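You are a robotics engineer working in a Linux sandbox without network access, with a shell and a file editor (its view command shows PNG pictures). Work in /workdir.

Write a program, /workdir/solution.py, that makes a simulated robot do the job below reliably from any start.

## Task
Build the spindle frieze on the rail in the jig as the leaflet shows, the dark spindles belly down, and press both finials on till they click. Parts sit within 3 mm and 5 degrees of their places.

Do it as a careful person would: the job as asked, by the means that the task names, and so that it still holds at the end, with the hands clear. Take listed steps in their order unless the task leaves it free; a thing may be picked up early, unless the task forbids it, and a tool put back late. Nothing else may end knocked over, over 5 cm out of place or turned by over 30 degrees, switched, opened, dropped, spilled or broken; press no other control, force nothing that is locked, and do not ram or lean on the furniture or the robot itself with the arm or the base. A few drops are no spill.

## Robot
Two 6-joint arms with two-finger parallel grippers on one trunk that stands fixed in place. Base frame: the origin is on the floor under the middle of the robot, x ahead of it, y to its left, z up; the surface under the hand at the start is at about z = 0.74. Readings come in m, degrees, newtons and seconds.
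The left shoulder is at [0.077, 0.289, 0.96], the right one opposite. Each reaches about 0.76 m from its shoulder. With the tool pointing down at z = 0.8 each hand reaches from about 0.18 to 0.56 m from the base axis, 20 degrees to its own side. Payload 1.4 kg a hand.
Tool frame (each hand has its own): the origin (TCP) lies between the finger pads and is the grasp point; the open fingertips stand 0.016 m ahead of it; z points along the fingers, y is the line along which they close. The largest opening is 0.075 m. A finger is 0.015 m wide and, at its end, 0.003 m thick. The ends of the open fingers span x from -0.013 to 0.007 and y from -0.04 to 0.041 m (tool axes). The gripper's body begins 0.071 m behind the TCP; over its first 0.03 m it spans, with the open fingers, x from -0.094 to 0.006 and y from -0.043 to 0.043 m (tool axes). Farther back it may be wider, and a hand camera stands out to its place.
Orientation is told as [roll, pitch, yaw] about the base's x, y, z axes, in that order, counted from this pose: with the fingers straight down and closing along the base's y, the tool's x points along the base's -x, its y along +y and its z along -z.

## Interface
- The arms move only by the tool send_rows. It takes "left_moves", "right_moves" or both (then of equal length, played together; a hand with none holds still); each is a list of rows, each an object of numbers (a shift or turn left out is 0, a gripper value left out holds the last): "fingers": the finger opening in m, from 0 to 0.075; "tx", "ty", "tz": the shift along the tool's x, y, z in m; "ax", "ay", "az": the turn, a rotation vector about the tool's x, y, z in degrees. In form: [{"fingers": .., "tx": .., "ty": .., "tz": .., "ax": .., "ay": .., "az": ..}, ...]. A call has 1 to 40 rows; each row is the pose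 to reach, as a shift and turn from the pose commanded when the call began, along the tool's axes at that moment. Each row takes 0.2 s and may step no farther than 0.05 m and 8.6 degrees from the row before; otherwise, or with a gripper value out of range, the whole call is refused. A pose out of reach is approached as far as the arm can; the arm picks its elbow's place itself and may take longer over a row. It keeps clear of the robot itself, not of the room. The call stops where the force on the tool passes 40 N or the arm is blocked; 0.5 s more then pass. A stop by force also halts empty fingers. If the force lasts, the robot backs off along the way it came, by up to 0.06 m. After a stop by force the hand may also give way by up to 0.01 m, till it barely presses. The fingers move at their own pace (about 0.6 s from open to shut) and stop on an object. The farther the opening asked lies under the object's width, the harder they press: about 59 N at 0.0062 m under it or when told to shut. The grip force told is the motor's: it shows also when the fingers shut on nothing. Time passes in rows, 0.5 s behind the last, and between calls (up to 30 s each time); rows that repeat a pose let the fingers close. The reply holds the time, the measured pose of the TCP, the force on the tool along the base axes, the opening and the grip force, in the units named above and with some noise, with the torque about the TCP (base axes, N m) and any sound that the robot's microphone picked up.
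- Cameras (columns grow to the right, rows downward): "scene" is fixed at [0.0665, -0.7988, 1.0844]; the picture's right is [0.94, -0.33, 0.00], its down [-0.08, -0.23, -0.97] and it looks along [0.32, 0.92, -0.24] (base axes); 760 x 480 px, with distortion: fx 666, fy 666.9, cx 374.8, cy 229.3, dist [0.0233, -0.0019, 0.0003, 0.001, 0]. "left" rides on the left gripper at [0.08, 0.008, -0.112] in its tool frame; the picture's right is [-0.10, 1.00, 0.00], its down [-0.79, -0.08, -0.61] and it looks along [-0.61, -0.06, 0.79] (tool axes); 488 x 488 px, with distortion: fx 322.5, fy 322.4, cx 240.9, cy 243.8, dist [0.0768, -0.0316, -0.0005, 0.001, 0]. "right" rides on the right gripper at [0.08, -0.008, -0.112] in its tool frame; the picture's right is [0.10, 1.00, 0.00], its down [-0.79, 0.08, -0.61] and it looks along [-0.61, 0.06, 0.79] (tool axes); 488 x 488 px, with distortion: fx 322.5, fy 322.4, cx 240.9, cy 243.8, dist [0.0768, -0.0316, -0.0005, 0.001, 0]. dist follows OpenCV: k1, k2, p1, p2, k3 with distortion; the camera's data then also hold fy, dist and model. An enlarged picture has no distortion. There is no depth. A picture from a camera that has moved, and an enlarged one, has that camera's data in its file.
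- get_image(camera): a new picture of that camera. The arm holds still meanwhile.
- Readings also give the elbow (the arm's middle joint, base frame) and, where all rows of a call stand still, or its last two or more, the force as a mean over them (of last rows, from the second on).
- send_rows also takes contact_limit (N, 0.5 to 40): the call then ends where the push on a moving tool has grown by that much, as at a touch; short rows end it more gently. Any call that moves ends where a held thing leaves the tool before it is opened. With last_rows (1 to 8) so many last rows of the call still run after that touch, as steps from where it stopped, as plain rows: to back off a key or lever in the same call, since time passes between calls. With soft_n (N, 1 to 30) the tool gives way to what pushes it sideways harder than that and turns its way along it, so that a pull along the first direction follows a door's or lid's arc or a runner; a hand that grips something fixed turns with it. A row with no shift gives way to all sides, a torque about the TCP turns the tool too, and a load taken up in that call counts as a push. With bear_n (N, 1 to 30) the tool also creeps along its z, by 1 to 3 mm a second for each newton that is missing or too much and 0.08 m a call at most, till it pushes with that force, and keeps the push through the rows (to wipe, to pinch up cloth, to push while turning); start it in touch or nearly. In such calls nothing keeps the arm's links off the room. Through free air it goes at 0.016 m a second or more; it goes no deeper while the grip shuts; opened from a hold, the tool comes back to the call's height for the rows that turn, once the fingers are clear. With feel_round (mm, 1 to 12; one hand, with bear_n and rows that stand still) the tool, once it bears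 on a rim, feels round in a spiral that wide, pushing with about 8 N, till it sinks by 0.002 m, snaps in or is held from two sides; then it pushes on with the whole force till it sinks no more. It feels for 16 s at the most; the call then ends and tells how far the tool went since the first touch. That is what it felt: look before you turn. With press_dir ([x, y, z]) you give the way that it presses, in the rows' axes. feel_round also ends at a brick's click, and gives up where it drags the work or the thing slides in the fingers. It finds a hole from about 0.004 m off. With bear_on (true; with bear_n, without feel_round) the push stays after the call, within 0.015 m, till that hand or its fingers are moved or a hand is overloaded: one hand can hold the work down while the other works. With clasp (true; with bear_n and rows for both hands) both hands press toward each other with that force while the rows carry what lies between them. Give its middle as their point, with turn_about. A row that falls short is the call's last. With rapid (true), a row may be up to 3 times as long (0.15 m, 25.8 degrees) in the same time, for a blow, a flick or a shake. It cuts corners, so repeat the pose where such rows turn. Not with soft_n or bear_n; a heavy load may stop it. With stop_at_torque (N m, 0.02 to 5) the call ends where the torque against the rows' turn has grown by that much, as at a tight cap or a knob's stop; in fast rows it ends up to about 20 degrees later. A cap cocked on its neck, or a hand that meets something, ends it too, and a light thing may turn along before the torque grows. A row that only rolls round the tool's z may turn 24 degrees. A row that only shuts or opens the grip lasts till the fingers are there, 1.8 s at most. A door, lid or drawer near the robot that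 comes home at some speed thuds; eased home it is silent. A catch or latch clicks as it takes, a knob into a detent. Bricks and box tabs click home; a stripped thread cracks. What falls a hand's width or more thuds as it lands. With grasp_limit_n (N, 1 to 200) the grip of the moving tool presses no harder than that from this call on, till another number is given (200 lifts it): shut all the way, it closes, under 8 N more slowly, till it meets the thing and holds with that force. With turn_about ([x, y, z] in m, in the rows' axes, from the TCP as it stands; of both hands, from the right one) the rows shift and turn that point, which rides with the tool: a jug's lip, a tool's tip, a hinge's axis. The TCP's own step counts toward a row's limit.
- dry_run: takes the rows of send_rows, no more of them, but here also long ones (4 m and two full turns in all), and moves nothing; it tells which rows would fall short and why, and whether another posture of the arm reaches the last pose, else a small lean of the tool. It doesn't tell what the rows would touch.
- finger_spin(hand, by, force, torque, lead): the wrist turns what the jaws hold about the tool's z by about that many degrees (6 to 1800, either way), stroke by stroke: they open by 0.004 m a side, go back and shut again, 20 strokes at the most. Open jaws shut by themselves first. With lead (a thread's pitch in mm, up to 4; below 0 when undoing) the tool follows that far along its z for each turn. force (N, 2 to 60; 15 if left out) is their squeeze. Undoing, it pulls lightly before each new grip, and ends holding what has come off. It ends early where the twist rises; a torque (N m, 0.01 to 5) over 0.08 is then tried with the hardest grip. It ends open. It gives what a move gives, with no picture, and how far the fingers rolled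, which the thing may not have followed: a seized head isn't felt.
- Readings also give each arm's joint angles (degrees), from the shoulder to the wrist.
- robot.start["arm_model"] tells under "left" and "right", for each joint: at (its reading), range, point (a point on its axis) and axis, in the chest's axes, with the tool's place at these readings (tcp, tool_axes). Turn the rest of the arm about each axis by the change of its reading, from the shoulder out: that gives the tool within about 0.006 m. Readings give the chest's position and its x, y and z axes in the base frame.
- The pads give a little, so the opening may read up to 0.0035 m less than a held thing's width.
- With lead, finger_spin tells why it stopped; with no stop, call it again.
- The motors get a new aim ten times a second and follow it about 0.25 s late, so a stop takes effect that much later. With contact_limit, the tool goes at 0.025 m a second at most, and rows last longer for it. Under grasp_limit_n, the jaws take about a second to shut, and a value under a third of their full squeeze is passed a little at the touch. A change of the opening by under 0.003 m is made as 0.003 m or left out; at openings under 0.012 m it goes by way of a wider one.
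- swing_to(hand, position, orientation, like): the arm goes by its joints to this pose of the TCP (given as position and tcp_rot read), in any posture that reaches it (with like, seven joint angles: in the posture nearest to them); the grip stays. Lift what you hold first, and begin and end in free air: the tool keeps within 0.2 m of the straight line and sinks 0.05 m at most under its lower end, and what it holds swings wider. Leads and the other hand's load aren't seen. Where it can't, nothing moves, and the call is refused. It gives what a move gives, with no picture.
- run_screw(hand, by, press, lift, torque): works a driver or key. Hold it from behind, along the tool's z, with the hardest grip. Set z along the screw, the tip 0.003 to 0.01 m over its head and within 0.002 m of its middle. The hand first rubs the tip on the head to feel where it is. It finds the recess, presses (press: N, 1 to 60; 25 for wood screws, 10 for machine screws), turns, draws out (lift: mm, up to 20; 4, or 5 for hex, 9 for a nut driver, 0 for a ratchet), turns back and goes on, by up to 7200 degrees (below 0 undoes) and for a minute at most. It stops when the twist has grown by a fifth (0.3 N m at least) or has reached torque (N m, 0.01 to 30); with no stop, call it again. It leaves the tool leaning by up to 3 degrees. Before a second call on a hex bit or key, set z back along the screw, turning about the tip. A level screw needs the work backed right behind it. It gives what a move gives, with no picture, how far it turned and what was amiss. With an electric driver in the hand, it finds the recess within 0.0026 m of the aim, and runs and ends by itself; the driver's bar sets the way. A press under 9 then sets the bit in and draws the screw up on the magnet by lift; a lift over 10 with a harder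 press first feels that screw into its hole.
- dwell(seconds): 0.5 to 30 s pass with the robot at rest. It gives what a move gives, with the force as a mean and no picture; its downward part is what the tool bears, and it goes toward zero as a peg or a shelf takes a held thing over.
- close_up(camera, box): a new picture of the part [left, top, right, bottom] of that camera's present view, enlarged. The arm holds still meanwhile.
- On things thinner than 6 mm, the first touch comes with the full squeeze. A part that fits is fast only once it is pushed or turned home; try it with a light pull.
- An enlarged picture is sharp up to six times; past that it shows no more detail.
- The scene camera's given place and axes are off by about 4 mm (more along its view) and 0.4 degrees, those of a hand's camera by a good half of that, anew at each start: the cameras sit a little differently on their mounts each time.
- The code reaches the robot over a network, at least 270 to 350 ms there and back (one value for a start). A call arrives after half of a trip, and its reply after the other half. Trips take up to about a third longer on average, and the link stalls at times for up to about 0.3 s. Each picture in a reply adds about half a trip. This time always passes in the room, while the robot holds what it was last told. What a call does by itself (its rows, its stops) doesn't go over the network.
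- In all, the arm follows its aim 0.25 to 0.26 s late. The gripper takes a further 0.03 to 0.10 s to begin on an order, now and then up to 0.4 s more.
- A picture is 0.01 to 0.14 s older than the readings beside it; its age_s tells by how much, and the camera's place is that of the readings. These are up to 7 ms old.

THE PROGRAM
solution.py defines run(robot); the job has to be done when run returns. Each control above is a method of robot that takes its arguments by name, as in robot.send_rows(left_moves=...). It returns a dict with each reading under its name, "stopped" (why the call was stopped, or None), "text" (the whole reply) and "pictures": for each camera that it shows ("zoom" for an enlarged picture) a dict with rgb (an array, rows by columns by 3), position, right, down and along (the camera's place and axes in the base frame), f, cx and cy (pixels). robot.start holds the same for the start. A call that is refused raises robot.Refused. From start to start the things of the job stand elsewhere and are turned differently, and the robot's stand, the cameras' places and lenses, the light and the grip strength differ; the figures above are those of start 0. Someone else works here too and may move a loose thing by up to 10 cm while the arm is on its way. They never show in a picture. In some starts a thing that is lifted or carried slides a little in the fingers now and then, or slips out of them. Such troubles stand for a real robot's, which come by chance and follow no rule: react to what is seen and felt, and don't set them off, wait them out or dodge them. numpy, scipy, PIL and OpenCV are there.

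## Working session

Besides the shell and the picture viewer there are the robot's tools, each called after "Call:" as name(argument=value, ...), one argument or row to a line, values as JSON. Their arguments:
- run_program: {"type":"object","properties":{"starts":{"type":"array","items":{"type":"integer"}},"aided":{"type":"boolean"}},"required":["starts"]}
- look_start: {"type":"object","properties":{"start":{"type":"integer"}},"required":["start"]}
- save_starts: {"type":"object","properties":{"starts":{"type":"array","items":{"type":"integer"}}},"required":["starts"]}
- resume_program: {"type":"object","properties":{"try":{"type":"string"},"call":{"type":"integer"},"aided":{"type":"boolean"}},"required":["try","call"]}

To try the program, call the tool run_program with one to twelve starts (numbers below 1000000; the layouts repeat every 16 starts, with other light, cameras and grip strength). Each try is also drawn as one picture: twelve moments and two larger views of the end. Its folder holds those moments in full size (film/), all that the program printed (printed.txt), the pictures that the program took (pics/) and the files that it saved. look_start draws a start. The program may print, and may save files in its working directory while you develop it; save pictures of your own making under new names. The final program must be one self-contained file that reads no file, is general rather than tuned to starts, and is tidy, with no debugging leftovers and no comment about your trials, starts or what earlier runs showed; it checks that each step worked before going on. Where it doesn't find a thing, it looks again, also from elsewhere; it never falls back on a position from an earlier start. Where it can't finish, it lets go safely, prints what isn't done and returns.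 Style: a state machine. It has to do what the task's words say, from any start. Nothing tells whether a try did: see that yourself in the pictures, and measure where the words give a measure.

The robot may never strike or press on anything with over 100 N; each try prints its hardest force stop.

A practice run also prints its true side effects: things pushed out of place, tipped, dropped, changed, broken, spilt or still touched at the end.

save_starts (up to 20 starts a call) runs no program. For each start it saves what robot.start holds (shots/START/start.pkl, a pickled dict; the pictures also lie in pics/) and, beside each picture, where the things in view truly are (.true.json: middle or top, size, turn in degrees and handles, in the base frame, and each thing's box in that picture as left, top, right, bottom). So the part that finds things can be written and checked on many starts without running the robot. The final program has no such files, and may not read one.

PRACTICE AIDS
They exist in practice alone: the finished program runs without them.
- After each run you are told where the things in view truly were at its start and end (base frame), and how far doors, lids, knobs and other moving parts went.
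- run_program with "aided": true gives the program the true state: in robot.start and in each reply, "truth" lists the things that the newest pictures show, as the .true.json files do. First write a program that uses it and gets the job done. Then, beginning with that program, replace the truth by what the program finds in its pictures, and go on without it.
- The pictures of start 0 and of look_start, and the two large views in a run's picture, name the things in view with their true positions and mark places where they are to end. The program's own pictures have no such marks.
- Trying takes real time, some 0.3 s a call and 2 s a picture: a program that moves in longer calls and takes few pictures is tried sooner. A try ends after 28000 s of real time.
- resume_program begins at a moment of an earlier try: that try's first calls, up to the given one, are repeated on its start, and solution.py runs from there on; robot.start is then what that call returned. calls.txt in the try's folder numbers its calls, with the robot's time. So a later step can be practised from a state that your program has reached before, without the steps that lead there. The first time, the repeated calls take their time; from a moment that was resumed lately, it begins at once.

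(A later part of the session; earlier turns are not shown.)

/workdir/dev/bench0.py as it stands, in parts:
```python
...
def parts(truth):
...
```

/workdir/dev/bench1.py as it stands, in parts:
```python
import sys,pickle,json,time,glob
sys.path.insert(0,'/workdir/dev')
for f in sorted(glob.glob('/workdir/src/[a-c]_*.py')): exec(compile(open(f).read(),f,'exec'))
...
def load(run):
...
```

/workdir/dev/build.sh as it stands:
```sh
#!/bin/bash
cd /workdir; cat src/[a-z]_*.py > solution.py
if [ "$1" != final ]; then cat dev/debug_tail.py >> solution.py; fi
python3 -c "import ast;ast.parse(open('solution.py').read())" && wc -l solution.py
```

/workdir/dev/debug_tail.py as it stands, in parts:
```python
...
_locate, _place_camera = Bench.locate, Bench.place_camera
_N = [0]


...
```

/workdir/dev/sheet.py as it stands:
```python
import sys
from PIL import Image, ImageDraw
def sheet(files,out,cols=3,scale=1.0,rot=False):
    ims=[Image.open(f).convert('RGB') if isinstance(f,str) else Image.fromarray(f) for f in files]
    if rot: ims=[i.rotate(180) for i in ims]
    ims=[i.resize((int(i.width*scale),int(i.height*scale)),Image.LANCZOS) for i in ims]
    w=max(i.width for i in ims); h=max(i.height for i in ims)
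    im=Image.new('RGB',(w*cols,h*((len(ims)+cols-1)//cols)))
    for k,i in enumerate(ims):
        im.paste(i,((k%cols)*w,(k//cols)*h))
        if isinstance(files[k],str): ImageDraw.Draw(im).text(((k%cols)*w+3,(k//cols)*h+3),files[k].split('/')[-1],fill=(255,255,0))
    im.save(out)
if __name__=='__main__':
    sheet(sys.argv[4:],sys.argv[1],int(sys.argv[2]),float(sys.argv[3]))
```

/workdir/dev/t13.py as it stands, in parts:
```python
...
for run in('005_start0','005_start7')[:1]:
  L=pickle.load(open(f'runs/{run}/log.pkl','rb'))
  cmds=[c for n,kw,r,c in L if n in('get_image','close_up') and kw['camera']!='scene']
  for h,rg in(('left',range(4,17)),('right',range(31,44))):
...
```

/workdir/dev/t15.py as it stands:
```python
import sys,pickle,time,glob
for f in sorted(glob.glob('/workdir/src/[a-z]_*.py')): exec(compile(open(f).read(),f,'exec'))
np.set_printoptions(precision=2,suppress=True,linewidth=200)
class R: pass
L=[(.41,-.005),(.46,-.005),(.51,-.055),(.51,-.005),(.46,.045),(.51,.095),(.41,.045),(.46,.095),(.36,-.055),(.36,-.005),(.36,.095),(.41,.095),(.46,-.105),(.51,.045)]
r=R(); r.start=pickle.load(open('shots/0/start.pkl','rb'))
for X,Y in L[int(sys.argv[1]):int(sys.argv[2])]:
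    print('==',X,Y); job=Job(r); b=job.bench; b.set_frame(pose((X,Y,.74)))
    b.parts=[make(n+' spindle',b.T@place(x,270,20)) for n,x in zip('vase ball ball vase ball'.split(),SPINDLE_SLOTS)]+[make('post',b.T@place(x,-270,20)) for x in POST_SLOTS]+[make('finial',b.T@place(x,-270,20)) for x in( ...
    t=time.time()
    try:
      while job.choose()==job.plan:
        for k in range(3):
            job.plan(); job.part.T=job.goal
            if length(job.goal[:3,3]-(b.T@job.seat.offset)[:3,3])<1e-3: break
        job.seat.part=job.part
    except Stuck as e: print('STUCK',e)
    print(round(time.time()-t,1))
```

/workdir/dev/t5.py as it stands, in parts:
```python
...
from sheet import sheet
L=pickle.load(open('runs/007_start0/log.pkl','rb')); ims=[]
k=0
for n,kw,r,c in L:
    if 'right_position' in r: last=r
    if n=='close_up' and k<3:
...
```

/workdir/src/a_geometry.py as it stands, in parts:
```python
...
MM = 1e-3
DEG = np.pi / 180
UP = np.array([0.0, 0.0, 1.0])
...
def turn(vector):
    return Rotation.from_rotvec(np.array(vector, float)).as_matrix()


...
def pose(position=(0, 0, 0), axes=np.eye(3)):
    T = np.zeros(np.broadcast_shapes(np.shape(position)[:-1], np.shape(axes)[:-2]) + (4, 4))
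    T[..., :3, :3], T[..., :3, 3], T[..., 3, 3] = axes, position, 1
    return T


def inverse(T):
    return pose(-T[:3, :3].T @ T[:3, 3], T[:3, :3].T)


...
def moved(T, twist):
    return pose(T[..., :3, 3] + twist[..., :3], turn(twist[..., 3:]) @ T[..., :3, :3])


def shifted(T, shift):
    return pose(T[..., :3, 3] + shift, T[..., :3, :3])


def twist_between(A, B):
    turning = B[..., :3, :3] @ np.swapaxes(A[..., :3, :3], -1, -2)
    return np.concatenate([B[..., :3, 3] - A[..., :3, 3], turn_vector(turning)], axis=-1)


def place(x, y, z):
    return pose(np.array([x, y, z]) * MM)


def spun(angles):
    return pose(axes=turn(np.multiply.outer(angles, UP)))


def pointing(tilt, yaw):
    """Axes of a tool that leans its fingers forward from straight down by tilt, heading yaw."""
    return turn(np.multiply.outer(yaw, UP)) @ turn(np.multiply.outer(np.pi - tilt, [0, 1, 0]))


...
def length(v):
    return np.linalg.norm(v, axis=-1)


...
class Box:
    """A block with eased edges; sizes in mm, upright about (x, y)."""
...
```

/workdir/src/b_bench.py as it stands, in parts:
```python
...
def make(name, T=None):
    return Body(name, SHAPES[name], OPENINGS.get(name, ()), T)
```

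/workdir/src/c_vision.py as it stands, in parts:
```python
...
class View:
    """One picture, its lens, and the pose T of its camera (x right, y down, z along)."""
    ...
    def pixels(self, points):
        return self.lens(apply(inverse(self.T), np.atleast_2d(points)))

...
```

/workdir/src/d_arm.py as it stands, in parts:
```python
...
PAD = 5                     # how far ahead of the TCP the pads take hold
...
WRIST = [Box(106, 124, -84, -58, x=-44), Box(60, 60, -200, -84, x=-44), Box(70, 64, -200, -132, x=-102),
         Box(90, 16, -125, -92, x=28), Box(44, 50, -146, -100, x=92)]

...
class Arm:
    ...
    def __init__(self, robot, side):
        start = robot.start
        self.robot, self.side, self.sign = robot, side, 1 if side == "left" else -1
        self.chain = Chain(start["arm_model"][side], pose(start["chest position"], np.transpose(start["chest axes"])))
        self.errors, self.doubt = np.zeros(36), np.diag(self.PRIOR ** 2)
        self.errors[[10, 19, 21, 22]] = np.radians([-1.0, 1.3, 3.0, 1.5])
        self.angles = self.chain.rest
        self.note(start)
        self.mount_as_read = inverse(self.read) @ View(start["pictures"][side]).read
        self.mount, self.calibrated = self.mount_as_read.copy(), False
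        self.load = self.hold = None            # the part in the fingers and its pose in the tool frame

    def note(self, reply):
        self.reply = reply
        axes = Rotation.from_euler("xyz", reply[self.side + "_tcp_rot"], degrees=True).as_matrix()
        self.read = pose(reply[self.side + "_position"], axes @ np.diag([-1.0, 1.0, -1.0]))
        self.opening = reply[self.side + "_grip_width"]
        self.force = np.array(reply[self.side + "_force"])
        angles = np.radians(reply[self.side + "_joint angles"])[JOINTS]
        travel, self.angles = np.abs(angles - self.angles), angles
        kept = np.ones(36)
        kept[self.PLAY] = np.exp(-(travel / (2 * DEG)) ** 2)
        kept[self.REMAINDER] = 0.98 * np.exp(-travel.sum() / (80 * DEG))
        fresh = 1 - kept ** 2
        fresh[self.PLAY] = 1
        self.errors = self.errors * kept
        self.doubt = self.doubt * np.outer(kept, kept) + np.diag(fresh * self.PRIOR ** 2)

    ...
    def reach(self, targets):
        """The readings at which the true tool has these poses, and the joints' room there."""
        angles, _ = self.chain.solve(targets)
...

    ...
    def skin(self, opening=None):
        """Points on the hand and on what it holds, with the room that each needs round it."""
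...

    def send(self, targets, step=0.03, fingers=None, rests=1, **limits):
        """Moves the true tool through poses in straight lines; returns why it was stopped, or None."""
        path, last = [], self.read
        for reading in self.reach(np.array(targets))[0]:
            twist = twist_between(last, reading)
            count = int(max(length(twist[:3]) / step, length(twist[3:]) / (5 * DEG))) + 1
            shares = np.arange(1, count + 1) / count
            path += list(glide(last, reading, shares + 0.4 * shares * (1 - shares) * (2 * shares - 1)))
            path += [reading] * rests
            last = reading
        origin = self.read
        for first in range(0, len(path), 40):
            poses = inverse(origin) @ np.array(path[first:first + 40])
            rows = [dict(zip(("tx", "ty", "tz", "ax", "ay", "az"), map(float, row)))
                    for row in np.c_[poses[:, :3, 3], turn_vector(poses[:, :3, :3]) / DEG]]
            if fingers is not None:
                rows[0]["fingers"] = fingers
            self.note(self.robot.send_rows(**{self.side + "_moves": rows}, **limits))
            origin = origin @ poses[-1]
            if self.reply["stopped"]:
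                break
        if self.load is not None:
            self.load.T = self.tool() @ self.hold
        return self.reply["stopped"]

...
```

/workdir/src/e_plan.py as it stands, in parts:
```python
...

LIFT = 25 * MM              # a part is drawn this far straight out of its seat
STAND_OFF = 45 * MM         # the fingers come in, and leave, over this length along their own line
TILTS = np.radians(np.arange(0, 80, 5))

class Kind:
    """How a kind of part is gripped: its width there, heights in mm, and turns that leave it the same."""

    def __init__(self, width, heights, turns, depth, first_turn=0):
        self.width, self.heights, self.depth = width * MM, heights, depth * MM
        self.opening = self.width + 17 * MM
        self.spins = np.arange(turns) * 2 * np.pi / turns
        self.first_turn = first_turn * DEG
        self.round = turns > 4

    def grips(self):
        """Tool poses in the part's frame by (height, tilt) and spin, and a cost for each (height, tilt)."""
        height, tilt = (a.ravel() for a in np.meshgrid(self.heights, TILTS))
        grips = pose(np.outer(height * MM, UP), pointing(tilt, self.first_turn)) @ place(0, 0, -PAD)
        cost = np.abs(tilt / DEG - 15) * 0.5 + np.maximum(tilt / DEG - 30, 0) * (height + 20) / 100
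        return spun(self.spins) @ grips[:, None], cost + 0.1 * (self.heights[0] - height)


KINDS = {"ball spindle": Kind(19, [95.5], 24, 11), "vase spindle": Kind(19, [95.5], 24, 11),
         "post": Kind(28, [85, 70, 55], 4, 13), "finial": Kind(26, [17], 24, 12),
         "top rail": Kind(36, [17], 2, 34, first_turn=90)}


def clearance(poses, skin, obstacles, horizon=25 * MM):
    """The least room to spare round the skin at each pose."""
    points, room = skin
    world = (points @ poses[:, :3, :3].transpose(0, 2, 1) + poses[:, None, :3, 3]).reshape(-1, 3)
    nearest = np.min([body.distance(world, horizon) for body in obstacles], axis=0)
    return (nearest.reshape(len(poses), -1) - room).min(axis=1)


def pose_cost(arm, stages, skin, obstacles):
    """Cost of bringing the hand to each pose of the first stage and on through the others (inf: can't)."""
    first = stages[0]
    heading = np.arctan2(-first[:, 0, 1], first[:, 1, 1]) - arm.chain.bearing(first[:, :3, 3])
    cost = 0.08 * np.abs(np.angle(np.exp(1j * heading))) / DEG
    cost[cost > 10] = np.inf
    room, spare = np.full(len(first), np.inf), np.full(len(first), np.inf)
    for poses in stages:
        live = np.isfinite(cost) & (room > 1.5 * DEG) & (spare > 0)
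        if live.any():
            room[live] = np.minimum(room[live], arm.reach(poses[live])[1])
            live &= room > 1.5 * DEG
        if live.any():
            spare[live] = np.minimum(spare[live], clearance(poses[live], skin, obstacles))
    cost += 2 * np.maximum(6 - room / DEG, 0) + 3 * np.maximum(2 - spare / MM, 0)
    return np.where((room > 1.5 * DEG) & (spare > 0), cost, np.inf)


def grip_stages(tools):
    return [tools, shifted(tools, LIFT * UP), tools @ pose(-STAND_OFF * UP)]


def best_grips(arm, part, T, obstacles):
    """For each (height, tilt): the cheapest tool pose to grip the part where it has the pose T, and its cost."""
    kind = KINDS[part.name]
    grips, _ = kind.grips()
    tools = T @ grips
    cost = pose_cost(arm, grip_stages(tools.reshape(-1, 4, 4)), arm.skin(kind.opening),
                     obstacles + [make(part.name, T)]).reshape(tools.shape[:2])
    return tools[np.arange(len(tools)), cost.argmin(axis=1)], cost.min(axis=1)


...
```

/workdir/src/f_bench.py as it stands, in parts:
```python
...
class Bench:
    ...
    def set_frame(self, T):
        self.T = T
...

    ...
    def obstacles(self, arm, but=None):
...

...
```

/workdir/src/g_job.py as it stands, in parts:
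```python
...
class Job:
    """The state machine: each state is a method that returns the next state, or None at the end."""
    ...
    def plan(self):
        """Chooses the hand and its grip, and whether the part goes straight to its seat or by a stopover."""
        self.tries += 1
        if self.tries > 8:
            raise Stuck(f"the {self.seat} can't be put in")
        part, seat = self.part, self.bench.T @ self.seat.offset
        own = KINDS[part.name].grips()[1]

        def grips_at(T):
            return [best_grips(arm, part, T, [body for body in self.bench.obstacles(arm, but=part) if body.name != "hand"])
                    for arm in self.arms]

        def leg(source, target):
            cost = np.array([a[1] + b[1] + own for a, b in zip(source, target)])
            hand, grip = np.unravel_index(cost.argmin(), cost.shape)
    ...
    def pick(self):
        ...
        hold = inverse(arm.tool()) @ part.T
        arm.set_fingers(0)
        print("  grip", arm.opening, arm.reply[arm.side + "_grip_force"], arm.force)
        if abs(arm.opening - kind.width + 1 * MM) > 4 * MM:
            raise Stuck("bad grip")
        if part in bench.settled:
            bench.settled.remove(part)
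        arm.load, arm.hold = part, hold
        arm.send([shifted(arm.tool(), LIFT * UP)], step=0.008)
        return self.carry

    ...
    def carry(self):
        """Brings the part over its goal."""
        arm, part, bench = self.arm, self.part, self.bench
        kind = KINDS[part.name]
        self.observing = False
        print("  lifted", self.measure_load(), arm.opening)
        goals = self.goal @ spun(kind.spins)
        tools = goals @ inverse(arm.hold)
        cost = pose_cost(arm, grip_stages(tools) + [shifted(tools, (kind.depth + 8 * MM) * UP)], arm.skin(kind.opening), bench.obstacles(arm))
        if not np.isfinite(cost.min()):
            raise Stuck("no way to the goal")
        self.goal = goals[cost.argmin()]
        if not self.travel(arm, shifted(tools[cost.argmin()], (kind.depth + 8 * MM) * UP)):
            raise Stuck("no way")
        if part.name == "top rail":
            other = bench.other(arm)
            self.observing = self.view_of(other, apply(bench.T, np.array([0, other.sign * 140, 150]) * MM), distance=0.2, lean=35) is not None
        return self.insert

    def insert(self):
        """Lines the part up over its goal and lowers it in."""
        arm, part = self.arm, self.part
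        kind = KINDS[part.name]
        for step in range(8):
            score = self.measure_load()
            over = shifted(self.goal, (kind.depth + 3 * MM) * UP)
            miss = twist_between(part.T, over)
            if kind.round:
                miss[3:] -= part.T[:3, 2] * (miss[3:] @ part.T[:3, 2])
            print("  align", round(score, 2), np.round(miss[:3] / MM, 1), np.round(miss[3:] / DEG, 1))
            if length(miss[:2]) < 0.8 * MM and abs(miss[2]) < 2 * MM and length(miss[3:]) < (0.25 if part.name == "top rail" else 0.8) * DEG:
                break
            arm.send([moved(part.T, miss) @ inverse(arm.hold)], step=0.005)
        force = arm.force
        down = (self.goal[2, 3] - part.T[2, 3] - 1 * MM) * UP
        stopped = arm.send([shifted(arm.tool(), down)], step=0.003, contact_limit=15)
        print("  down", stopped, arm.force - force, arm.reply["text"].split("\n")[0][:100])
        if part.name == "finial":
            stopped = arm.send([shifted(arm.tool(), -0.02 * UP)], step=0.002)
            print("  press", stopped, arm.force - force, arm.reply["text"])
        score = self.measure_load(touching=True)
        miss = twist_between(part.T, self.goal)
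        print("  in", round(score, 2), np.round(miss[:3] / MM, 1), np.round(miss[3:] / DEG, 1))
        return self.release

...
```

View /workdir/runs/008_start0/film.png

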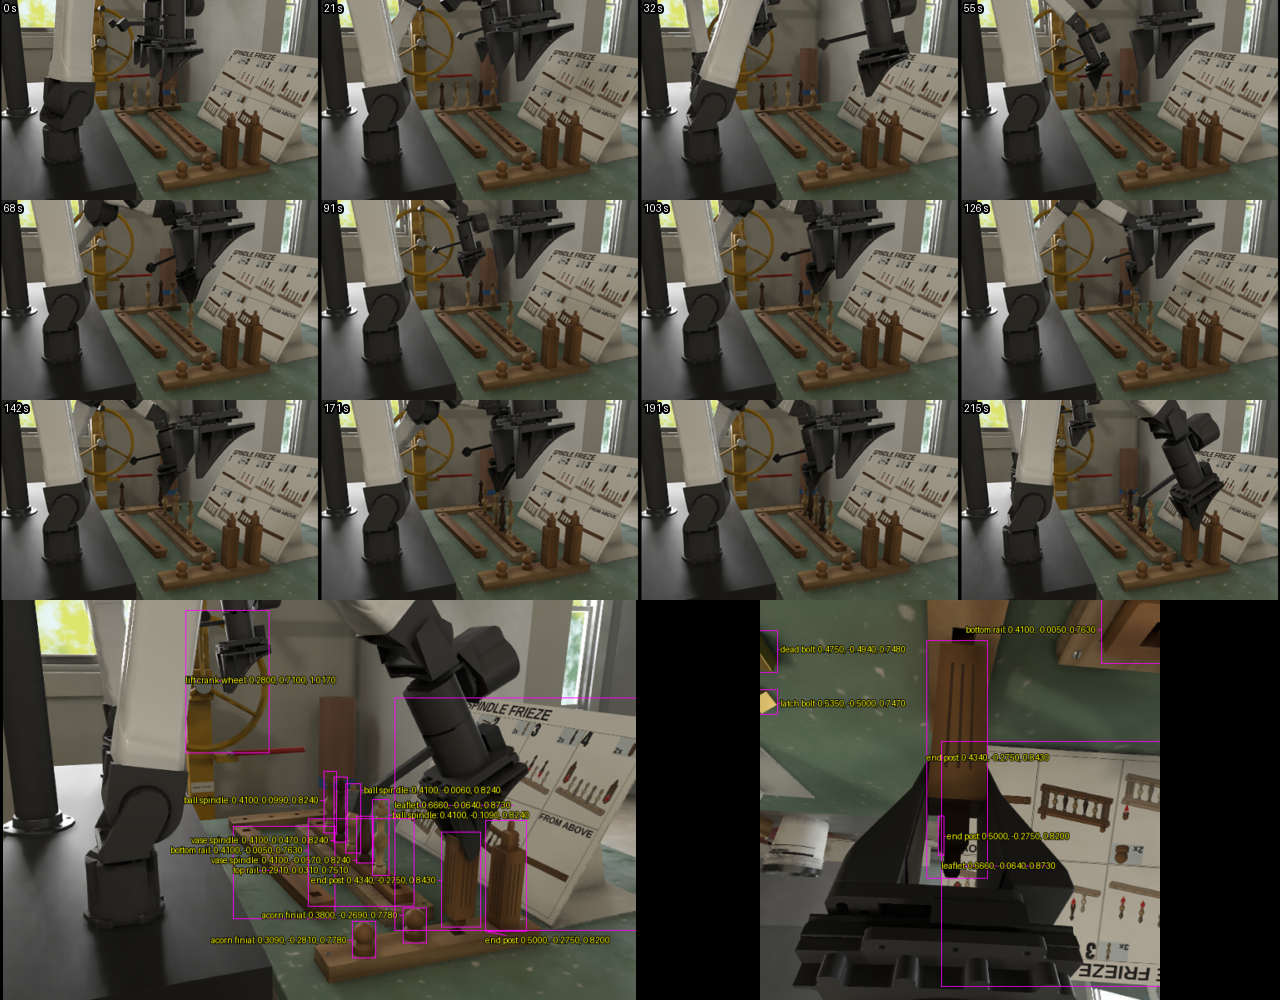

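```bash
cd /workdir; cat > dev/lib.py <<'EOF'
import sys,pickle,time,glob,json,os
sys.path.insert(0,'/workdir/dev')
for f in sorted(glob.glob('/workdir/src/[a-z]_*.py')): exec(compile(open(f).read(),f,'exec'))
from PIL import Image
from sheet import sheet
np.set_printoptions(precision=2,suppress=True,linewidth=220)
def rundir(r): return sorted(glob.glob(f'/workdir/runs/{r}*'))[0]
def log(r): return pickle.load(open(rundir(r)+'/log.pkl','rb'))
def pic(r,n):
    f=[f for f in glob.glob(rundir(r)+f'/pics/{n:03d}_*.png') if 'scene' not in f][0]
    c=json.load(open(f[:-3]+'json')); c['rgb']=np.array(Image.open(f).convert('RGB')); return c
def overlay(r,n,L=None,s=1.5,crop=None,gain=1.3):
    L=L or log(r); rgb=pic(r,n)['rgb']; im=cv2.resize(np.clip(rgb*gain,0,255).astype(np.uint8),None,fx=s,fy=s,interpolation=cv2.INTER_CUBIC)
    ev=[e for e in L if e['n']==n and e['kind']!='call']; cams=[e for e in ev if e['kind']=='camera'][-1:]; locs=[e for e in ev if e['kind']=='locate']
    if len(locs)>3: locs=sorted(locs,key=lambda e:-e['score'])[:3]
    txt=f'{n}'
    for e in cams+locs:
        if e['kind']=='camera':
            b=np.unpackbits(e['blocked'])[:rgb.shape[0]*rgb.shape[1]].reshape(rgb.shape[:2]); m=cv2.resize(b,im.shape[1::-1],interpolation=cv2.INTER_NEAREST)>0; im[m]=np.clip(im[m].astype(int)+[0,0,35],0,255)
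            txt+=f" {e['side'][0]} {'ok' if e['placed'] else 'NOT'} {np.mean(e['edges'][2]) if len(e['edges'][2]) else 0:.2f}"
        else: txt+=f" | {e['name'][:4]} {e['score']:.2f}"
        for u,k,ok in zip(*e['edges']):
            x,y=np.round((u+.5)*s-.5).astype(int); im[max(y,0):y+2,max(x,0):x+2]=((0,255,255) if e['kind']=='camera' else (255,255,0)) if ok else (255,0,0)
    if crop: im=np.ascontiguousarray(im[int(crop[1]*s):int(crop[3]*s),int(crop[0]*s):int(crop[2]*s)])
    cv2.putText(im,txt,(4,im.shape[0]-6),0,.5,(255,255,255),1,cv2.LINE_AA)
    return im
def readpose(rep,h): return pose(rep[h+'_position'],Rotation.from_euler('xyz',rep[h+'_tcp_rot'],degrees=True).as_matrix()@np.diag([-1.,1,-1]))
if __name__=='__main__':
    r=sys.argv[1]; L=log(r); ns=list(map(int,sys.argv[2:]))
    if not ns:
        for e in L:
            if e['kind']=='locate': print(e['n'],e['name'],'held' if e['held'] else '',round(e['score'],2),'at',(inverse(e['bench'])@e['T'])[:3,3]/MM,'moved',twist_between(e['before'],e['T'])/np.r_[[MM]*3,[DEG]*3],'err',e['err'])
    else:
        k=len(ns); sheet([overlay(r,n,L,s=1.5 if k<=4 else 1.0,crop=(0,0,488,400)) for n in ns],'/workdir/pics/a.png',2 if k<=4 else 3)
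EOF
cat > dev/t16.py <<'EOF'
from lib import *
L=log(sys.argv[1]); h='left'; cmd=None; st=pickle.load(open('shots/0/start.pkl','rb')); cmd=readpose(st,h); M=inverse(cmd)@View(st['pictures'][h]).read
U=np.r_[[MM]*3,[DEG]*3]
for e in L:
    if e['kind']=='call' and h+'_moves' in e['kw']:
        r=e['kw'][h+'_moves'][-1]; d=pose([r.get(k,0) for k in('tx','ty','tz')],turn(np.array([r.get(k,0) for k in('ax','ay','az')])*DEG)); new=cmd@d; step=twist_between(cmd,new)/U; cmd=new
        rd=readpose(e['reply'],h); 
        if 20<e['n']<75: print(e['n'],len(e['kw'][h+'_moves']),'step',step[:3],'read-cmd',(twist_between(cmd,rd)/U)[:3],'F',e['reply'][h+'_force'])
    if e['kind']=='camera' and e['side']==h and 20<e['n']<75:
        print('      pic read-cmd',(twist_between(cmd,e['read']@inverse(M))/U)[:3],'true-cmd',(twist_between(cmd,e['T']@inverse(e['mount']))/U)[:3],'innov',(twist_between(e['before']@inverse(e['mount']),e['T']@inverse(e['mount']))/U))
EOF
python3 dev/t16.py 008
```

```text
22 7 step [  41.46 -100.15 -118.34] read-cmd [-2.15  0.65  0.86] F [0.5, 0.3, 1.1]
      pic read-cmd [-1.98  0.31  0.72] true-cmd [-6.02 -2.37 -2.68] innov [-0.79  1.34 -0.2  -0.08 -0.12  0.2 ]
24 5 step [ 22.56  -5.22 -40.22] read-cmd [-0.1  -0.63  0.78] F [0.2, -0.6, 1.1]
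      pic read-cmd [ 0.16 -0.76  0.94] true-cmd [-4.04 -2.94 -1.78] innov [-0.05  0.34  0.3  -0.03 -0.02  0.09]
26 2 step [-2.27  0.88 -0.61] read-cmd [-0.13  0.59 -0.61] F [2.4, 0.1, 0.1]
      pic read-cmd [ 0.34  0.63 -0.22] true-cmd [-4.26 -3.22 -3.33] innov [-0.41 -1.55 -0.4   0.02  0.03 -0.26]
28 2 step [0.25 0.26 1.55] read-cmd [-0.37  0.33 -0.56] F [0.2, 0.1, -0.9]
      pic read-cmd [-0.27  0.18 -0.15] true-cmd [-4.65 -3.47 -3.41] innov [ 0.23  0.21 -0.11  0.01  0.02  0.04]
30 3 step [0. 0. 0.] read-cmd [-0.37  0.23 -0.66] F [0.4, -0.3, -0.6]
31 5 step [-0.12 -0.02 25.2 ] read-cmd [ 0.04 -0.16 -1.67] F [-0.5, -0.8, -1.7]
      pic read-cmd [ 0.45 -0.16 -1.24] true-cmd [-4.1  -3.37 -4.62] innov [-0.34  0.49 -0.15  0.01  0.06  0.09]
33 23 step [  62.59 -379.42   11.93] read-cmd [-0.05  0.06  1.  ] F [-1.7, 3.1, -0.9]
      pic read-cmd [ 0.36 -0.26  1.25] true-cmd [-0.13  3.15 -6.56] innov [ 0.13 -0.06 -0.07  0.14 -0.06 -0.16]
35 3 step [-1.45  0.12 -5.96] read-cmd [-1.29  1.34 -0.74] F [5.4, -6.1, 1.2]
      pic read-cmd [-0.64  1.3  -0.76] true-cmd [-1.3   5.01 -9.02] innov [-0.16  0.16 -0.55  0.1   0.03  0.06]
37 2 step [ 1.12 -1.69  2.65] read-cmd [-0.12  0.64  0.21] F [-2.2, 2.9, -0.9]
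      pic read-cmd [0.05 0.39 0.55] true-cmd [-0.14  4.09 -7.37] innov [ 0.44  0.04  0.49 -0.05 -0.05  0.02]
39 2 step [-0.98  0.73 -1.95] read-cmd [-0.74  0.91 -1.24] F [1.1, -2.3, -0.1]
      pic read-cmd [-0.24  0.92 -0.94] true-cmd [-0.92  4.38 -9.1 ] innov [-0.46 -0.33 -0.3   0.07  0.01 -0.03]
41 2 step [ 0.57 -0.06  1.98] read-cmd [ 0.2   0.67 -0.32] F [-1.9, 1.8, -0.8]
      pic read-cmd [ 0.55  0.75 -0.11] true-cmd [-0.22  4.   -8.2 ] innov [-0.09 -0.18  0.12  0.   -0.01  0.02]
43 2 step [-0.62  0.23 -1.02] read-cmd [ 0.32  0.54 -0.2 ] F [2.3, -2.2, -0.3]
      pic read-cmd [ 0.5  -0.04  0.26] true-cmd [ 0.25  3.9  -7.99] innov [ 0.49  0.64 -0.13 -0.02  0.    0.08]
45 7 step [ -0.    -0.3  -15.27] read-cmd [-0.38  0.34  0.56] F [-2.8, 2.7, -0.7]
      pic read-cmd [-0.08 -0.    1.  ] true-cmd [-0.08  4.64 -6.83] innov [ 0.17  0.45  0.3  -0.02 -0.    0.03]
47 3 step [0. 0. 0.] read-cmd [-0.18 -0.46  1.26] F [-2.2, 1.4, -0.3]
48 4 step [-13.34  14.42  40.39] read-cmd [ 0.06 -0.38 -0.32] F [4.1, -5.4, 1.0]
      pic read-cmd [ 0.43 -0.36 -0.31] true-cmd [ 1.38  4.21 -8.33] innov [ 1.29  1.12 -0.34  0.03  0.04  0.19]
50 14 step [ -5.7  364.76 -15.85] read-cmd [ 0.77 -0.64 -0.47] F [1.7, -1.0, 0.0]
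      pic read-cmd [ 0.72 -0.5  -0.09] true-cmd [-2.97 -3.67 -1.84] innov [-0.11  0.07  0.06 -0.06  0.02  0.12]
52 5 step [ 12.44   0.89 -43.64] read-cmd [ 0.83  0.57 -0.24] F [0.8, -0.4, 0.6]
      pic read-cmd [0.93 0.79 0.05] true-cmd [-3.06 -3.   -1.21] innov [-0.21 -0.7   0.19 -0.03 -0.02 -0.1 ]
54 3 step [0. 0. 0.] read-cmd [ 0.83  0.77 -0.14] F [-2.0, -0.2, 0.0]
55 5 step [-0.09  0.06 25.17] read-cmd [-0.58  0.21 -1.21] F [1.1, -0.4, -1.3]
      pic read-cmd [-0.27  0.47 -0.66] true-cmd [-4.19 -3.05 -2.36] innov [-0.07  0.35 -0.26  0.04  0.1   0.04]
57 19 step [   8.86 -275.96   11.65] read-cmd [-0.55  1.37  0.84] F [-2.6, 2.8, -0.1]
      pic read-cmd [-0.07  1.21  1.5 ] true-cmd [-0.84  5.03 -3.19] innov [ 0.61  1.1  -0.14  0.11 -0.05  0.19]
59 3 step [-0.75 -1.88 -7.13] read-cmd [-0.3   1.35  1.07] F [0.4, 0.5, 1.7]
      pic read-cmd [0.44 1.24 0.93] true-cmd [-0.09  5.31 -3.39] innov [ 0.15  0.14  0.31 -0.01 -0.01  0.04]
61 2 step [-0.57 -0.2   0.23] read-cmd [-0.62  0.85  0.23] F [1.5, -1.5, 0.5]
      pic read-cmd [0.05 0.73 0.27] true-cmd [-0.38  4.76 -4.3 ] innov [ 0.08 -0.06 -0.21  0.02  0.03 -0.  ]
63 6 step [ -0.07  -0.3  -14.1 ] read-cmd [-0.15  0.26  0.93] F [0.4, -0.1, 1.9]
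      pic read-cmd [0.18 0.37 0.98] true-cmd [ 0.1   4.66 -3.26] innov [ 0.36 -0.01  0.28 -0.02  0.04 -0.03]
65 3 step [0. 0. 0.] read-cmd [ 0.25 -0.14  0.63] F [-2.1, 1.2, -0.4]
66 5 step [-7.88  8.88 43.45] read-cmd [ 0.13  0.38 -1.92] F [0.1, 0.5, -1.5]
      pic read-cmd [ 0.58  0.17 -1.61] true-cmd [-0.51  3.02 -6.53] innov [-0.59 -0.62 -0.63  0.06  0.05 -0.14]
68 11 step [ 98.79 268.65 -15.4 ] read-cmd [0.24 0.23 1.29] F [-6.2, 1.6, -0.4]
      pic read-cmd [0.57 0.29 1.91] true-cmd [-2.72 -2.85  0.38] innov [-0.01  0.12  0.69 -0.09 -0.07  0.05]
70 5 step [ 11.27  -0.04 -45.97] read-cmd [ 0.07 -0.02  1.46] F [1.1, 0.1, 1.8]
      pic read-cmd [0.24 0.2  1.68] true-cmd [-3.32 -3.49  0.73] innov [-0.09 -0.67  0.64 -0.04 -0.02 -0.1 ]
72 2 step [ 0.72  0.88 -0.11] read-cmd [-0.15 -0.4   1.16] F [-3.8, 0.9, -1.1]
      pic read-cmd [-0.01 -0.35  1.53] true-cmd [-3.41 -3.02  0.43] innov [ 0.13  1.01 -0.1  -0.02  0.02  0.14]
74 3 step [0. 0. 0.] read-cmd [0.25 0.5  1.16] F [0.0, 0.3, 0.4]
```

```bash
cd /workdir; cat > dev/t17.py <<'EOF'
from lib import *
class R: pass
r=R(); r.start=pickle.load(open('shots/0/start.pkl','rb'))
job=Job(r); b=job.bench; b.set_frame(pose((.51,-.005,.74)))
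b.parts=[make(s.name,b.T@s.offset) for s in job.seats[:8]]
part=b.parts[-1]; kind=KINDS['top rail']; G,_=kind.grips()
for arm in job.arms:
  for off in(0,30,60):
    tools=shifted(part.T@G[:,1 if arm.side=='left' else 0],[0,arm.sign*off*MM,0]); obs=[o for o in b.obstacles(arm) if o.name!='hand']
    print(arm.side,off)
    for st in grip_stages(tools)+[shifted(tools,.042*UP)]:
        print('  room',(arm.reach(st)[1]/DEG).round(0)[:12],'spare',(clearance(st,arm.skin(kind.opening),obs)/MM).round(0)[:12])
EOF
python3 dev/t17.py
```

```text
left 0
  room [-57. -57. -57. -57. -57. -57.   3.   6.   8.  10.  12.  13.] spare [  5.   5.   5.   5.   5.   5.   5.  -4. -12. -14. -10. -18.]
  room [-57. -57. -57. -57. -57. -57. -57.   4.   7.   9.  10.  12.] spare [ 10.  10.   9.   9.   9.   9.   8.   8.   7.  -6. -11. -13.]
  room [-57. -57. -57. -57. -57. -57.   1.   5.   8.  10.  11.  13.] spare [17. 17. 17. 17. 17. 17. 17. 17. 16. 13. -1. -3.]
  room [-57. -57. -57. -57. -57. -57. -57.   2.   5.   8.  10.  11.] spare [17. 17. 17. 17. 17. 17. 17. 17. 17. 11. -3. -9.]
left 30
  room [-57. -57. -57. -57. -57.   4.   6.   8.  10.  11.  12.  14.] spare [  5.   5.   5.   5.   5.   5.   5.   5.  -5.  -5. -11. -11.]
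  room [-57. -57. -57. -57. -57. -57.   4.   7.   8.  10.  11.  13.] spare [10. 10.  9.  9.  9.  9.  8.  8.  8.  6. -7. -7.]
  room [-57. -57. -57. -57. -57. -57.   5.   7.   9.  11.  12.  13.] spare [17. 17. 17. 17. 17. 17. 17. 17. 16. 14. 12. 10.]
  room [-57. -57. -57. -57. -57. -57.   2.   5.   7.   9.  11.  12.] spare [17. 17. 17. 17. 17. 17. 17. 17. 17. 17.  9. -4.]
left 60
  room [-57. -57. -57.   0.   4.   6.   8.  10.  11.  12.  13.  14.] spare [ 5.  5.  5.  5.  5.  5.  5.  5.  4.  4. -6. -9.]
  room [-57. -57. -57. -57.   0.   4.   6.   8.  10.  11.  12.  13.] spare [10. 10.  9.  9.  9.  9.  8.  8.  8.  9.  9.  8.]
  room [-57. -57. -57. -57. -57.   4.   7.   8.  10.  11.  12.  13.] spare [17. 17. 17. 17. 17. 17. 17. 17. 16. 14. 12. 10.]
  room [-57. -57. -57. -57. -57.   2.   5.   7.   9.  10.  11.  12.] spare [17. 17. 17. 17. 17. 17. 17. 17. 17. 17. 17. 17.]
right 0
  room [-57. -57. -57. -57. -57. -57.   5.   7.   9.  10.  12.  13.] spare [  5.   5.   5.   5.   5.   5.   5.  -4. -12. -14. -10. -18.]
  room [-57. -57. -57. -57. -57. -57.   1.   5.   7.   9.  11.  12.] spare [ 10.  10.   9.   9.   9.   9.   8.   8.   7.  -6. -11. -13.]
  room [-57. -57. -57. -57. -57. -57.   3.   6.   8.  10.  12.  13.] spare [17. 17. 17. 17. 17. 17. 17. 17. 16. 13. -1. -3.]
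  room [-57. -57. -57. -57. -57. -57. -57.   3.   6.   8.  10.  11.] spare [17. 17. 17. 17. 17. 17. 17. 17. 17. 11. -3. -9.]
right 30
  room [-57. -57. -57. -57.   1.   5.   7.   9.  10.  11.  13.  14.] spare [  5.   5.   5.   5.   5.   5.   5.   5.  -5.  -5. -11. -11.]
  room [-57. -57. -57. -57. -57.   2.   5.   7.   9.  10.  12.  13.] spare [10. 10.  9.  9.  9.  9.  8.  8.  8.  6. -7. -7.]
  room [-57. -57. -57. -57. -57.   2.   5.   8.   9.  11.  12.  13.] spare [17. 17. 17. 17. 17. 17. 17. 17. 16. 14. 12. 10.]
  room [-57. -57. -57. -57. -57. -57.   3.   6.   8.   9.  11.  12.] spare [17. 17. 17. 17. 17. 17. 17. 17. 17. 17.  9. -4.]
right 60
  room [-57. -57. -57.   2.   5.   7.   9.  10.  11.  12.  13.  14.] spare [ 5.  5.  5.  5.  5.  5.  5.  5.  4.  4. -6. -9.]
  room [-57. -57. -57. -57.   2.   5.   7.   9.  10.  11.  12.  13.] spare [10. 10.  9.  9.  9.  9.  8.  8.  8.  9.  9.  8.]
  room [-57. -57. -57. -57.   1.   5.   7.   9.  10.  11.  12.  13.] spare [17. 17. 17. 17. 17. 17. 17. 17. 16. 14. 12. 10.]
  room [-57. -57. -57. -57. -57.   3.   6.   7.   9.  10.  11.  12.] spare [17. 17. 17. 17. 17. 17. 17. 17. 17. 17. 17. 17.]
```

```bash
cd /workdir; cat > dev/t18.py <<'EOF'
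from lib import *
L=pickle.load(open('runs/007_start0/log.pkl','rb')); ims=[]; k=0
for n,kw,r,c in L:
    if 'right_position' in r: last=r
    if n=='close_up' and k<2:
        T=readpose(last,'right'); s=3
        a,z=np.meshgrid(np.arange(-130*s,130*s)/s*1e-3,np.arange(-170*s,30*s)/s*1e-3)
        W=T[:3,3]+a[...,None]*T[:3,0 if k==0 else 1]+z[...,None]*T[:3,2]
        v=View(r['pictures']['zoom']); uv=v.pixels(W.reshape(-1,3)).reshape(*a.shape,2).astype(np.float32)
        im=np.clip(cv2.remap(v.rgb,uv[...,0],uv[...,1],cv2.INTER_CUBIC)*2.2,0,255).astype(np.uint8)
        for zz in range(-160,30,10):
            cv2.putText(im,str(zz),(0,(zz+170)*s+4),0,0.35,(255,255,0))
            for aa in range(-120,121,10): cv2.circle(im,((aa+130)*s,(zz+170)*s),1,(255,0,0) if aa==0 or zz==0 else (0,255,255),-1)
        for b in WRIST: cv2.rectangle(im,(int((b.lo[k]/MM+130)*s),int((b.lo[2]/MM+170)*s)),(int((b.hi[k]/MM+130)*s),int((b.hi[2]/MM+170)*s)),(255,255,0),1)
        ims.append(im); k+=1
sheet(ims,'pics/a.png',2)
EOF
python3 dev/t18.py
```

```text
(no output)
```

View /workdir/pics/a.png

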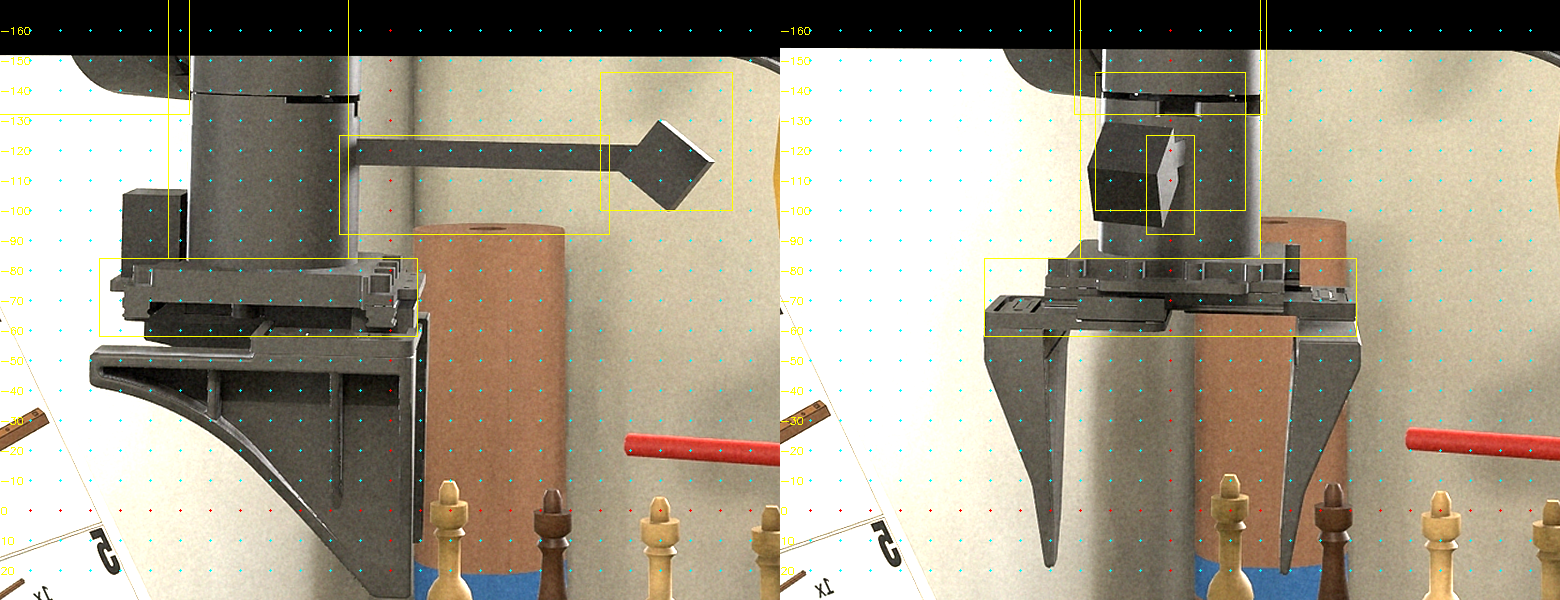

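```bash
cd /workdir; python3 - <<'EOF'
def sub(f,a,b,n=1):
    s=open(f).read(); assert s.count(a)>=1,(f,a); open(f,'w').write(s.replace(a,b))
sub('src/d_arm.py',"Box(90, 16, -125, -92, x=28), Box(44, 50, -146, -100, x=92)]","Box(90, 12, -125, -110, x=30), Box(30, 44, -132, -101, x=89)]")
sub('src/d_arm.py',"        self.note(start)\n","        self.note(start)\n        self.commanded = self.read\n")
sub('src/d_arm.py','''    def send(self, targets, step=0.03, fingers=None, rests=1, **limits):''','''    def send(self, targets, step=0.03, fingers=None, rests=2, pressing=False, **limits):''')
sub('src/d_arm.py',"path, last = [], self.read","path, last = [], self.commanded")
sub('src/d_arm.py',"        origin = self.read\n","")
sub('src/d_arm.py',"poses = inverse(origin) @","poses = inverse(self.commanded) @")
sub('src/d_arm.py','''            origin = origin @ poses[-1]
            if self.reply["stopped"]:
                break
''','''            self.commanded = self.commanded @ poses[-1]
            if self.reply["stopped"] or any("out of reach" in key for key in self.reply):
                self.commanded = self.read
                break
        if not pressing:                        # a lasting gap to the reading is an error in the reckoned command
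            self.commanded = moved(self.commanded, 0.2 * twist_between(self.commanded, self.read))
''')
s=open('src/e_plan.py').read()
a=s.index('class Kind'); b=s.index('def clearance')
s=s[:a]+'''class Kind:
    """How a kind of part is gripped and put in (mm).

    Its width between the pads; the spots to hold it by, as height and distance toward the
    hand; how many turns about its upright leave it the same; how deep it goes into its seat.
    """

    def __init__(self, width, spots, turns, depth, heading=0):
        self.width, self.depth, self.round = width * MM, depth * MM, turns > 4
        self.opening = self.width + 17 * MM
        self.spins = spun(np.arange(turns) * 2 * np.pi / turns)
        height, back = np.repeat(spots, len(TILTS), axis=0).T
        tilt = np.tile(TILTS, len(spots))
        grips = pose(np.c_[-back, 0 * back, height] * MM, pointing(tilt, 0)) @ place(0, 0, -PAD)
        self.grips = self.spins @ (spun(heading * DEG) @ grips)[:, None]       # by (spot, tilt) and spin
        self.costs = (0.5 * np.abs(tilt / DEG - 15) + np.maximum(tilt / DEG - 30, 0) * (height + 20) / 100
                      + 0.1 * (height[0] - height) + 0.3 * np.abs(back))


SPINDLE = Kind(19, [(95.5, 0)], 24, 11)
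KINDS = {"ball spindle": SPINDLE, "vase spindle": SPINDLE, "post": Kind(28, [(85, 0), (70, 0), (55, 0)], 4, 13),
         "finial": Kind(26, [(17, 0)], 24, 12),
         "top rail": Kind(36, [(17, 0), (17, 15), (17, 30), (17, 45), (17, -30)], 2, 34, heading=90)}


'''+s[b:]
s=s.replace('def pose_cost(arm, stages, skin, obstacles):','def pose_cost(arm, stages, skin, obstacles, least_room=2.5 * DEG, least_spare=0.0):').replace('room > 1.5 * DEG','room > least_room').replace('spare > 0','spare > least_spare')
s=s.replace('''def grip_stages(tools):
    return [tools, shifted(tools, LIFT * UP), tools @ pose(-STAND_OFF * UP)]''','''def grip_stages(tools, kind):
    return [tools, shifted(tools, (kind.depth + HOVER) * UP), tools @ pose(-STAND_OFF * UP)]''')
s=s.replace('''    grips, _ = kind.grips()
    tools = T @ grips
''','''    tools = T @ kind.grips
''').replace('grip_stages(tools.reshape(-1, 4, 4))','grip_stages(tools.reshape(-1, 4, 4), kind)')
s=s.replace("LIFT = 25 * MM              # a part is drawn this far straight out of its seat","HOVER = 12 * MM             # a part is carried off and brought in this far clear of its seat")
open('src/e_plan.py','w').write(s)
sub('src/g_job.py','KINDS[part.name].grips()[1]','KINDS[part.name].costs')
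sub('src/g_job.py','LIFT * UP','(kind.depth + HOVER) * UP')
sub('src/g_job.py','self.goal @ spun(kind.spins)','self.goal @ kind.spins')
sub('src/g_job.py','pose_cost(arm, grip_stages(tools) + [shifted(tools, (kind.depth + 8 * MM) * UP)], arm.skin(kind.opening), bench.obstacles(arm))','pose_cost(arm, grip_stages(tools, kind), arm.skin(kind.opening), bench.obstacles(arm), 0.3 * DEG, -3 * MM)')
sub('src/g_job.py','(kind.depth + 8 * MM) * UP)):','(kind.depth + HOVER) * UP)):')
sub('src/g_job.py','step=0.003, contact_limit=15)','step=0.003, pressing=True, contact_limit=15)')
sub('src/g_job.py','-0.02 * UP)], step=0.002)','-0.02 * UP)], step=0.002, pressing=True)')
sub('src/g_job.py',"length(miss[:2]) < 0.8 * MM and","length(miss[:2]) < 1.0 * MM and")
sub('dev/debug_tail.py','''_N = [0]
''','''_print = print
_trace = open("trace.txt", "w")


def print(*a):
    _print(*a, file=_trace, flush=True)
    if str(a[0]).startswith(("Stopped", "Traceback", "calls", "Not done", "Done")):
        _print(*a)
''')
EOF
dev/build.sh; python3 dev/t15.py 0 4 | awk '/^==/{print; next} /cost/{printf "%s%s %s c%s t%s%s | ", substr($1,1,1), ($3=="at"?$4:$3), substr($(NF-5),1,1), $(NF-3), $(NF-1), ($NF=="direct"?"":" >>"); next} {print}'
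```

```text
1398 solution.py
== 0.41 -0.005
b-104 l c6 t25 | b+0 l c1 t15 | b+104 l c0 t15 | v-52 l c1 t15 | v+52 l c1 t15 | p+156 r c29 t40 | p-156 r c3 t15 | t+0 l c7 t15 | f+156 l c20 t40 | f-156 r c1 t15 | 5.3
== 0.46 -0.005
b-104 l c8 t30 | b+0 l c1 t15 | b+104 l c1 t15 | v-52 l c6 t25 | v+52 l c1 t15 | p+156 r c42 t45 | p-156 r c3 t15 | t+0 l c13 t25 | f+156 r c22 t40 | f-156 r c1 t15 | 5.0
== 0.51 -0.055
b-104 l c27 t30 >> | b-104 r c3 t20 | b+0 l c8 t30 | b+104 l c6 t25 | v-52 r c22 t35 | v+52 l c6 t25 | p+156 r c34 t45 | p-156 r c6 t25 | t+0 r c21 t30 | f+156 r c19 t40 | f-156 r c1 t15 | 5.4
== 0.51 -0.005
b-104 l c22 t35 | b+0 l c6 t25 | b+104 l c6 t25 | v-52 l c9 t30 | v+52 l c3 t20 | p+156 r c54 t55 | p-156 r c7 t25 | t+0 r c28 t35 | f+156 l c25 t50 | f-156 r c0 t15 | 4.2
```

Call:
run_program(
  starts=[0,7],
  aided=true,
)

```text
start 0: the program ran to its end; ended at 212 s after 116 calls; force stops 0; side effects: none; picture: runs/009_start0/film.png
truly, at the start (base frame, m): top rail middle [0.291, 0.031, 0.751], turned 96.0 degrees; ball spindle middle [0.345, 0.265, 0.81], turned -90.0 degrees; vase spindle middle [0.29, 0.265, 0.81], turned -90.0 degrees; ball spindle middle [0.4, 0.265, 0.81], turned -90.0 degrees; vase spindle middle [0.455, 0.265, 0.81], turned -90.0 degrees; ball spindle middle [0.51, 0.265, 0.81], turned -90.0 degrees; end post middle [0.435, -0.275, 0.82], turned -90.0 degrees; end post middle [0.5, -0.275, 0.82], turned -90.0 degrees; acorn finial middle [0.309, -0.281, 0.778], turned -87.0 degrees; acorn finial middle [0.38, -0.269, 0.778], turned -103.0 degrees; bottom rail middle [0.41, -0.005, 0.763], turned -90.0 degrees; leaflet middle [0.666, -0.064, 0.873], turned -88.0 degrees
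truly, at the end (base frame, m): top rail middle [0.291, 0.031, 0.751], turned 96.0 degrees; ball spindle middle [0.41, -0.109, 0.824], turned -120.0 degrees; vase spindle middle [0.41, -0.057, 0.824], turned -120.0 degrees; ball spindle middle [0.41, -0.005, 0.824], turned -135.0 degrees; vase spindle middle [0.41, 0.047, 0.824], turned -120.0 degrees; ball spindle middle [0.41, 0.099, 0.824], turned -120.0 degrees; end post middle [0.435, -0.275, 0.82], turned -90.0 degrees; end post middle [0.5, -0.275, 0.82], turned -90.0 degrees; acorn finial middle [0.309, -0.281, 0.778], turned -87.0 degrees; acorn finial middle [0.38, -0.269, 0.778], turned -103.0 degrees; brass lever middle [0.288, -0.515, 0.755], turned -90.0 degrees; steel lever middle [0.345, -0.515, 0.755], turned -90.0 degrees; copper lever middle [0.401, -0.515, 0.755], turned -90.0 degrees; lift crank wheel middle [0.28, 0.71, 1.017], turned to -0.0 degrees (shut 0.0, open 2880.0); dead bolt middle [0.475, -0.494, 0.748], turned -90.0 degrees; latch bolt middle [0.535, -0.5, 0.747], turned -90.0 degrees
truly, parts that move: lift crank wheel turns from 0 (shut) to 2880 (open) degrees: -0 at the start, -0 to -0 on the way, -0 at the end
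Stopped: the left hand can't be taken out of the way
calls 116 real 138 cpu 31

start 7: the program ran to its end; ended at 221 s after 120 calls; force stops 0; side effects: none; picture: runs/009_start7/film.png
truly, at the start (base frame, m): top rail middle [0.295, 0.025, 0.751], turned 80.0 degrees; ball spindle middle [0.345, 0.315, 0.81], turned -90.0 degrees; vase spindle middle [0.29, 0.315, 0.81], turned -90.0 degrees; ball spindle middle [0.4, 0.315, 0.81], turned -90.0 degrees; vase spindle middle [0.455, 0.315, 0.81], turned -90.0 degrees; ball spindle middle [0.51, 0.315, 0.81], turned -90.0 degrees; end post middle [0.435, -0.225, 0.82], turned -90.0 degrees; end post middle [0.5, -0.225, 0.82], turned -90.0 degrees; acorn finial middle [0.314, -0.236, 0.778], turned -89.0 degrees; acorn finial middle [0.372, -0.219, 0.778], turned -89.0 degrees; bottom rail middle [0.41, 0.045, 0.763], turned -90.0 degrees
truly, at the end (base frame, m): top rail middle [0.295, 0.025, 0.751], turned 80.0 degrees; ball spindle middle [0.41, -0.058, 0.824], turned -135.0 degrees; vase spindle middle [0.41, -0.007, 0.824], turned -135.0 degrees; ball spindle middle [0.41, 0.045, 0.824], turned -120.0 degrees; vase spindle middle [0.41, 0.097, 0.824], turned -120.0 degrees; ball spindle middle [0.41, 0.149, 0.824], turned -120.0 degrees; end post middle [0.435, -0.225, 0.82], turned -90.0 degrees; end post middle [0.5, -0.225, 0.82], turned -90.0 degrees; acorn finial middle [0.314, -0.236, 0.778], turned -89.0 degrees; acorn finial middle [0.372, -0.219, 0.778], turned -89.0 degrees; brass lever middle [0.288, -0.465, 0.755], turned -90.0 degrees; steel lever middle [0.345, -0.465, 0.755], turned -90.0 degrees; copper lever middle [0.401, -0.465, 0.755], turned -90.0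 degrees; dead bolt middle [0.475, -0.444, 0.748], turned -90.0 degrees; bottom rail middle [0.41, 0.045, 0.763], turned -90.0 degrees; latch bolt middle [0.535, -0.45, 0.747], turned -90.0 degrees
truly, parts that move: lift crank wheel turns from 0 (shut) to 2880 (open) degrees: -0 at the start, -0 to -0 on the way, -0 at the end
Stopped: row 1 steps farther than a row can; nothing moved
calls 120 real 141 cpu 31
```

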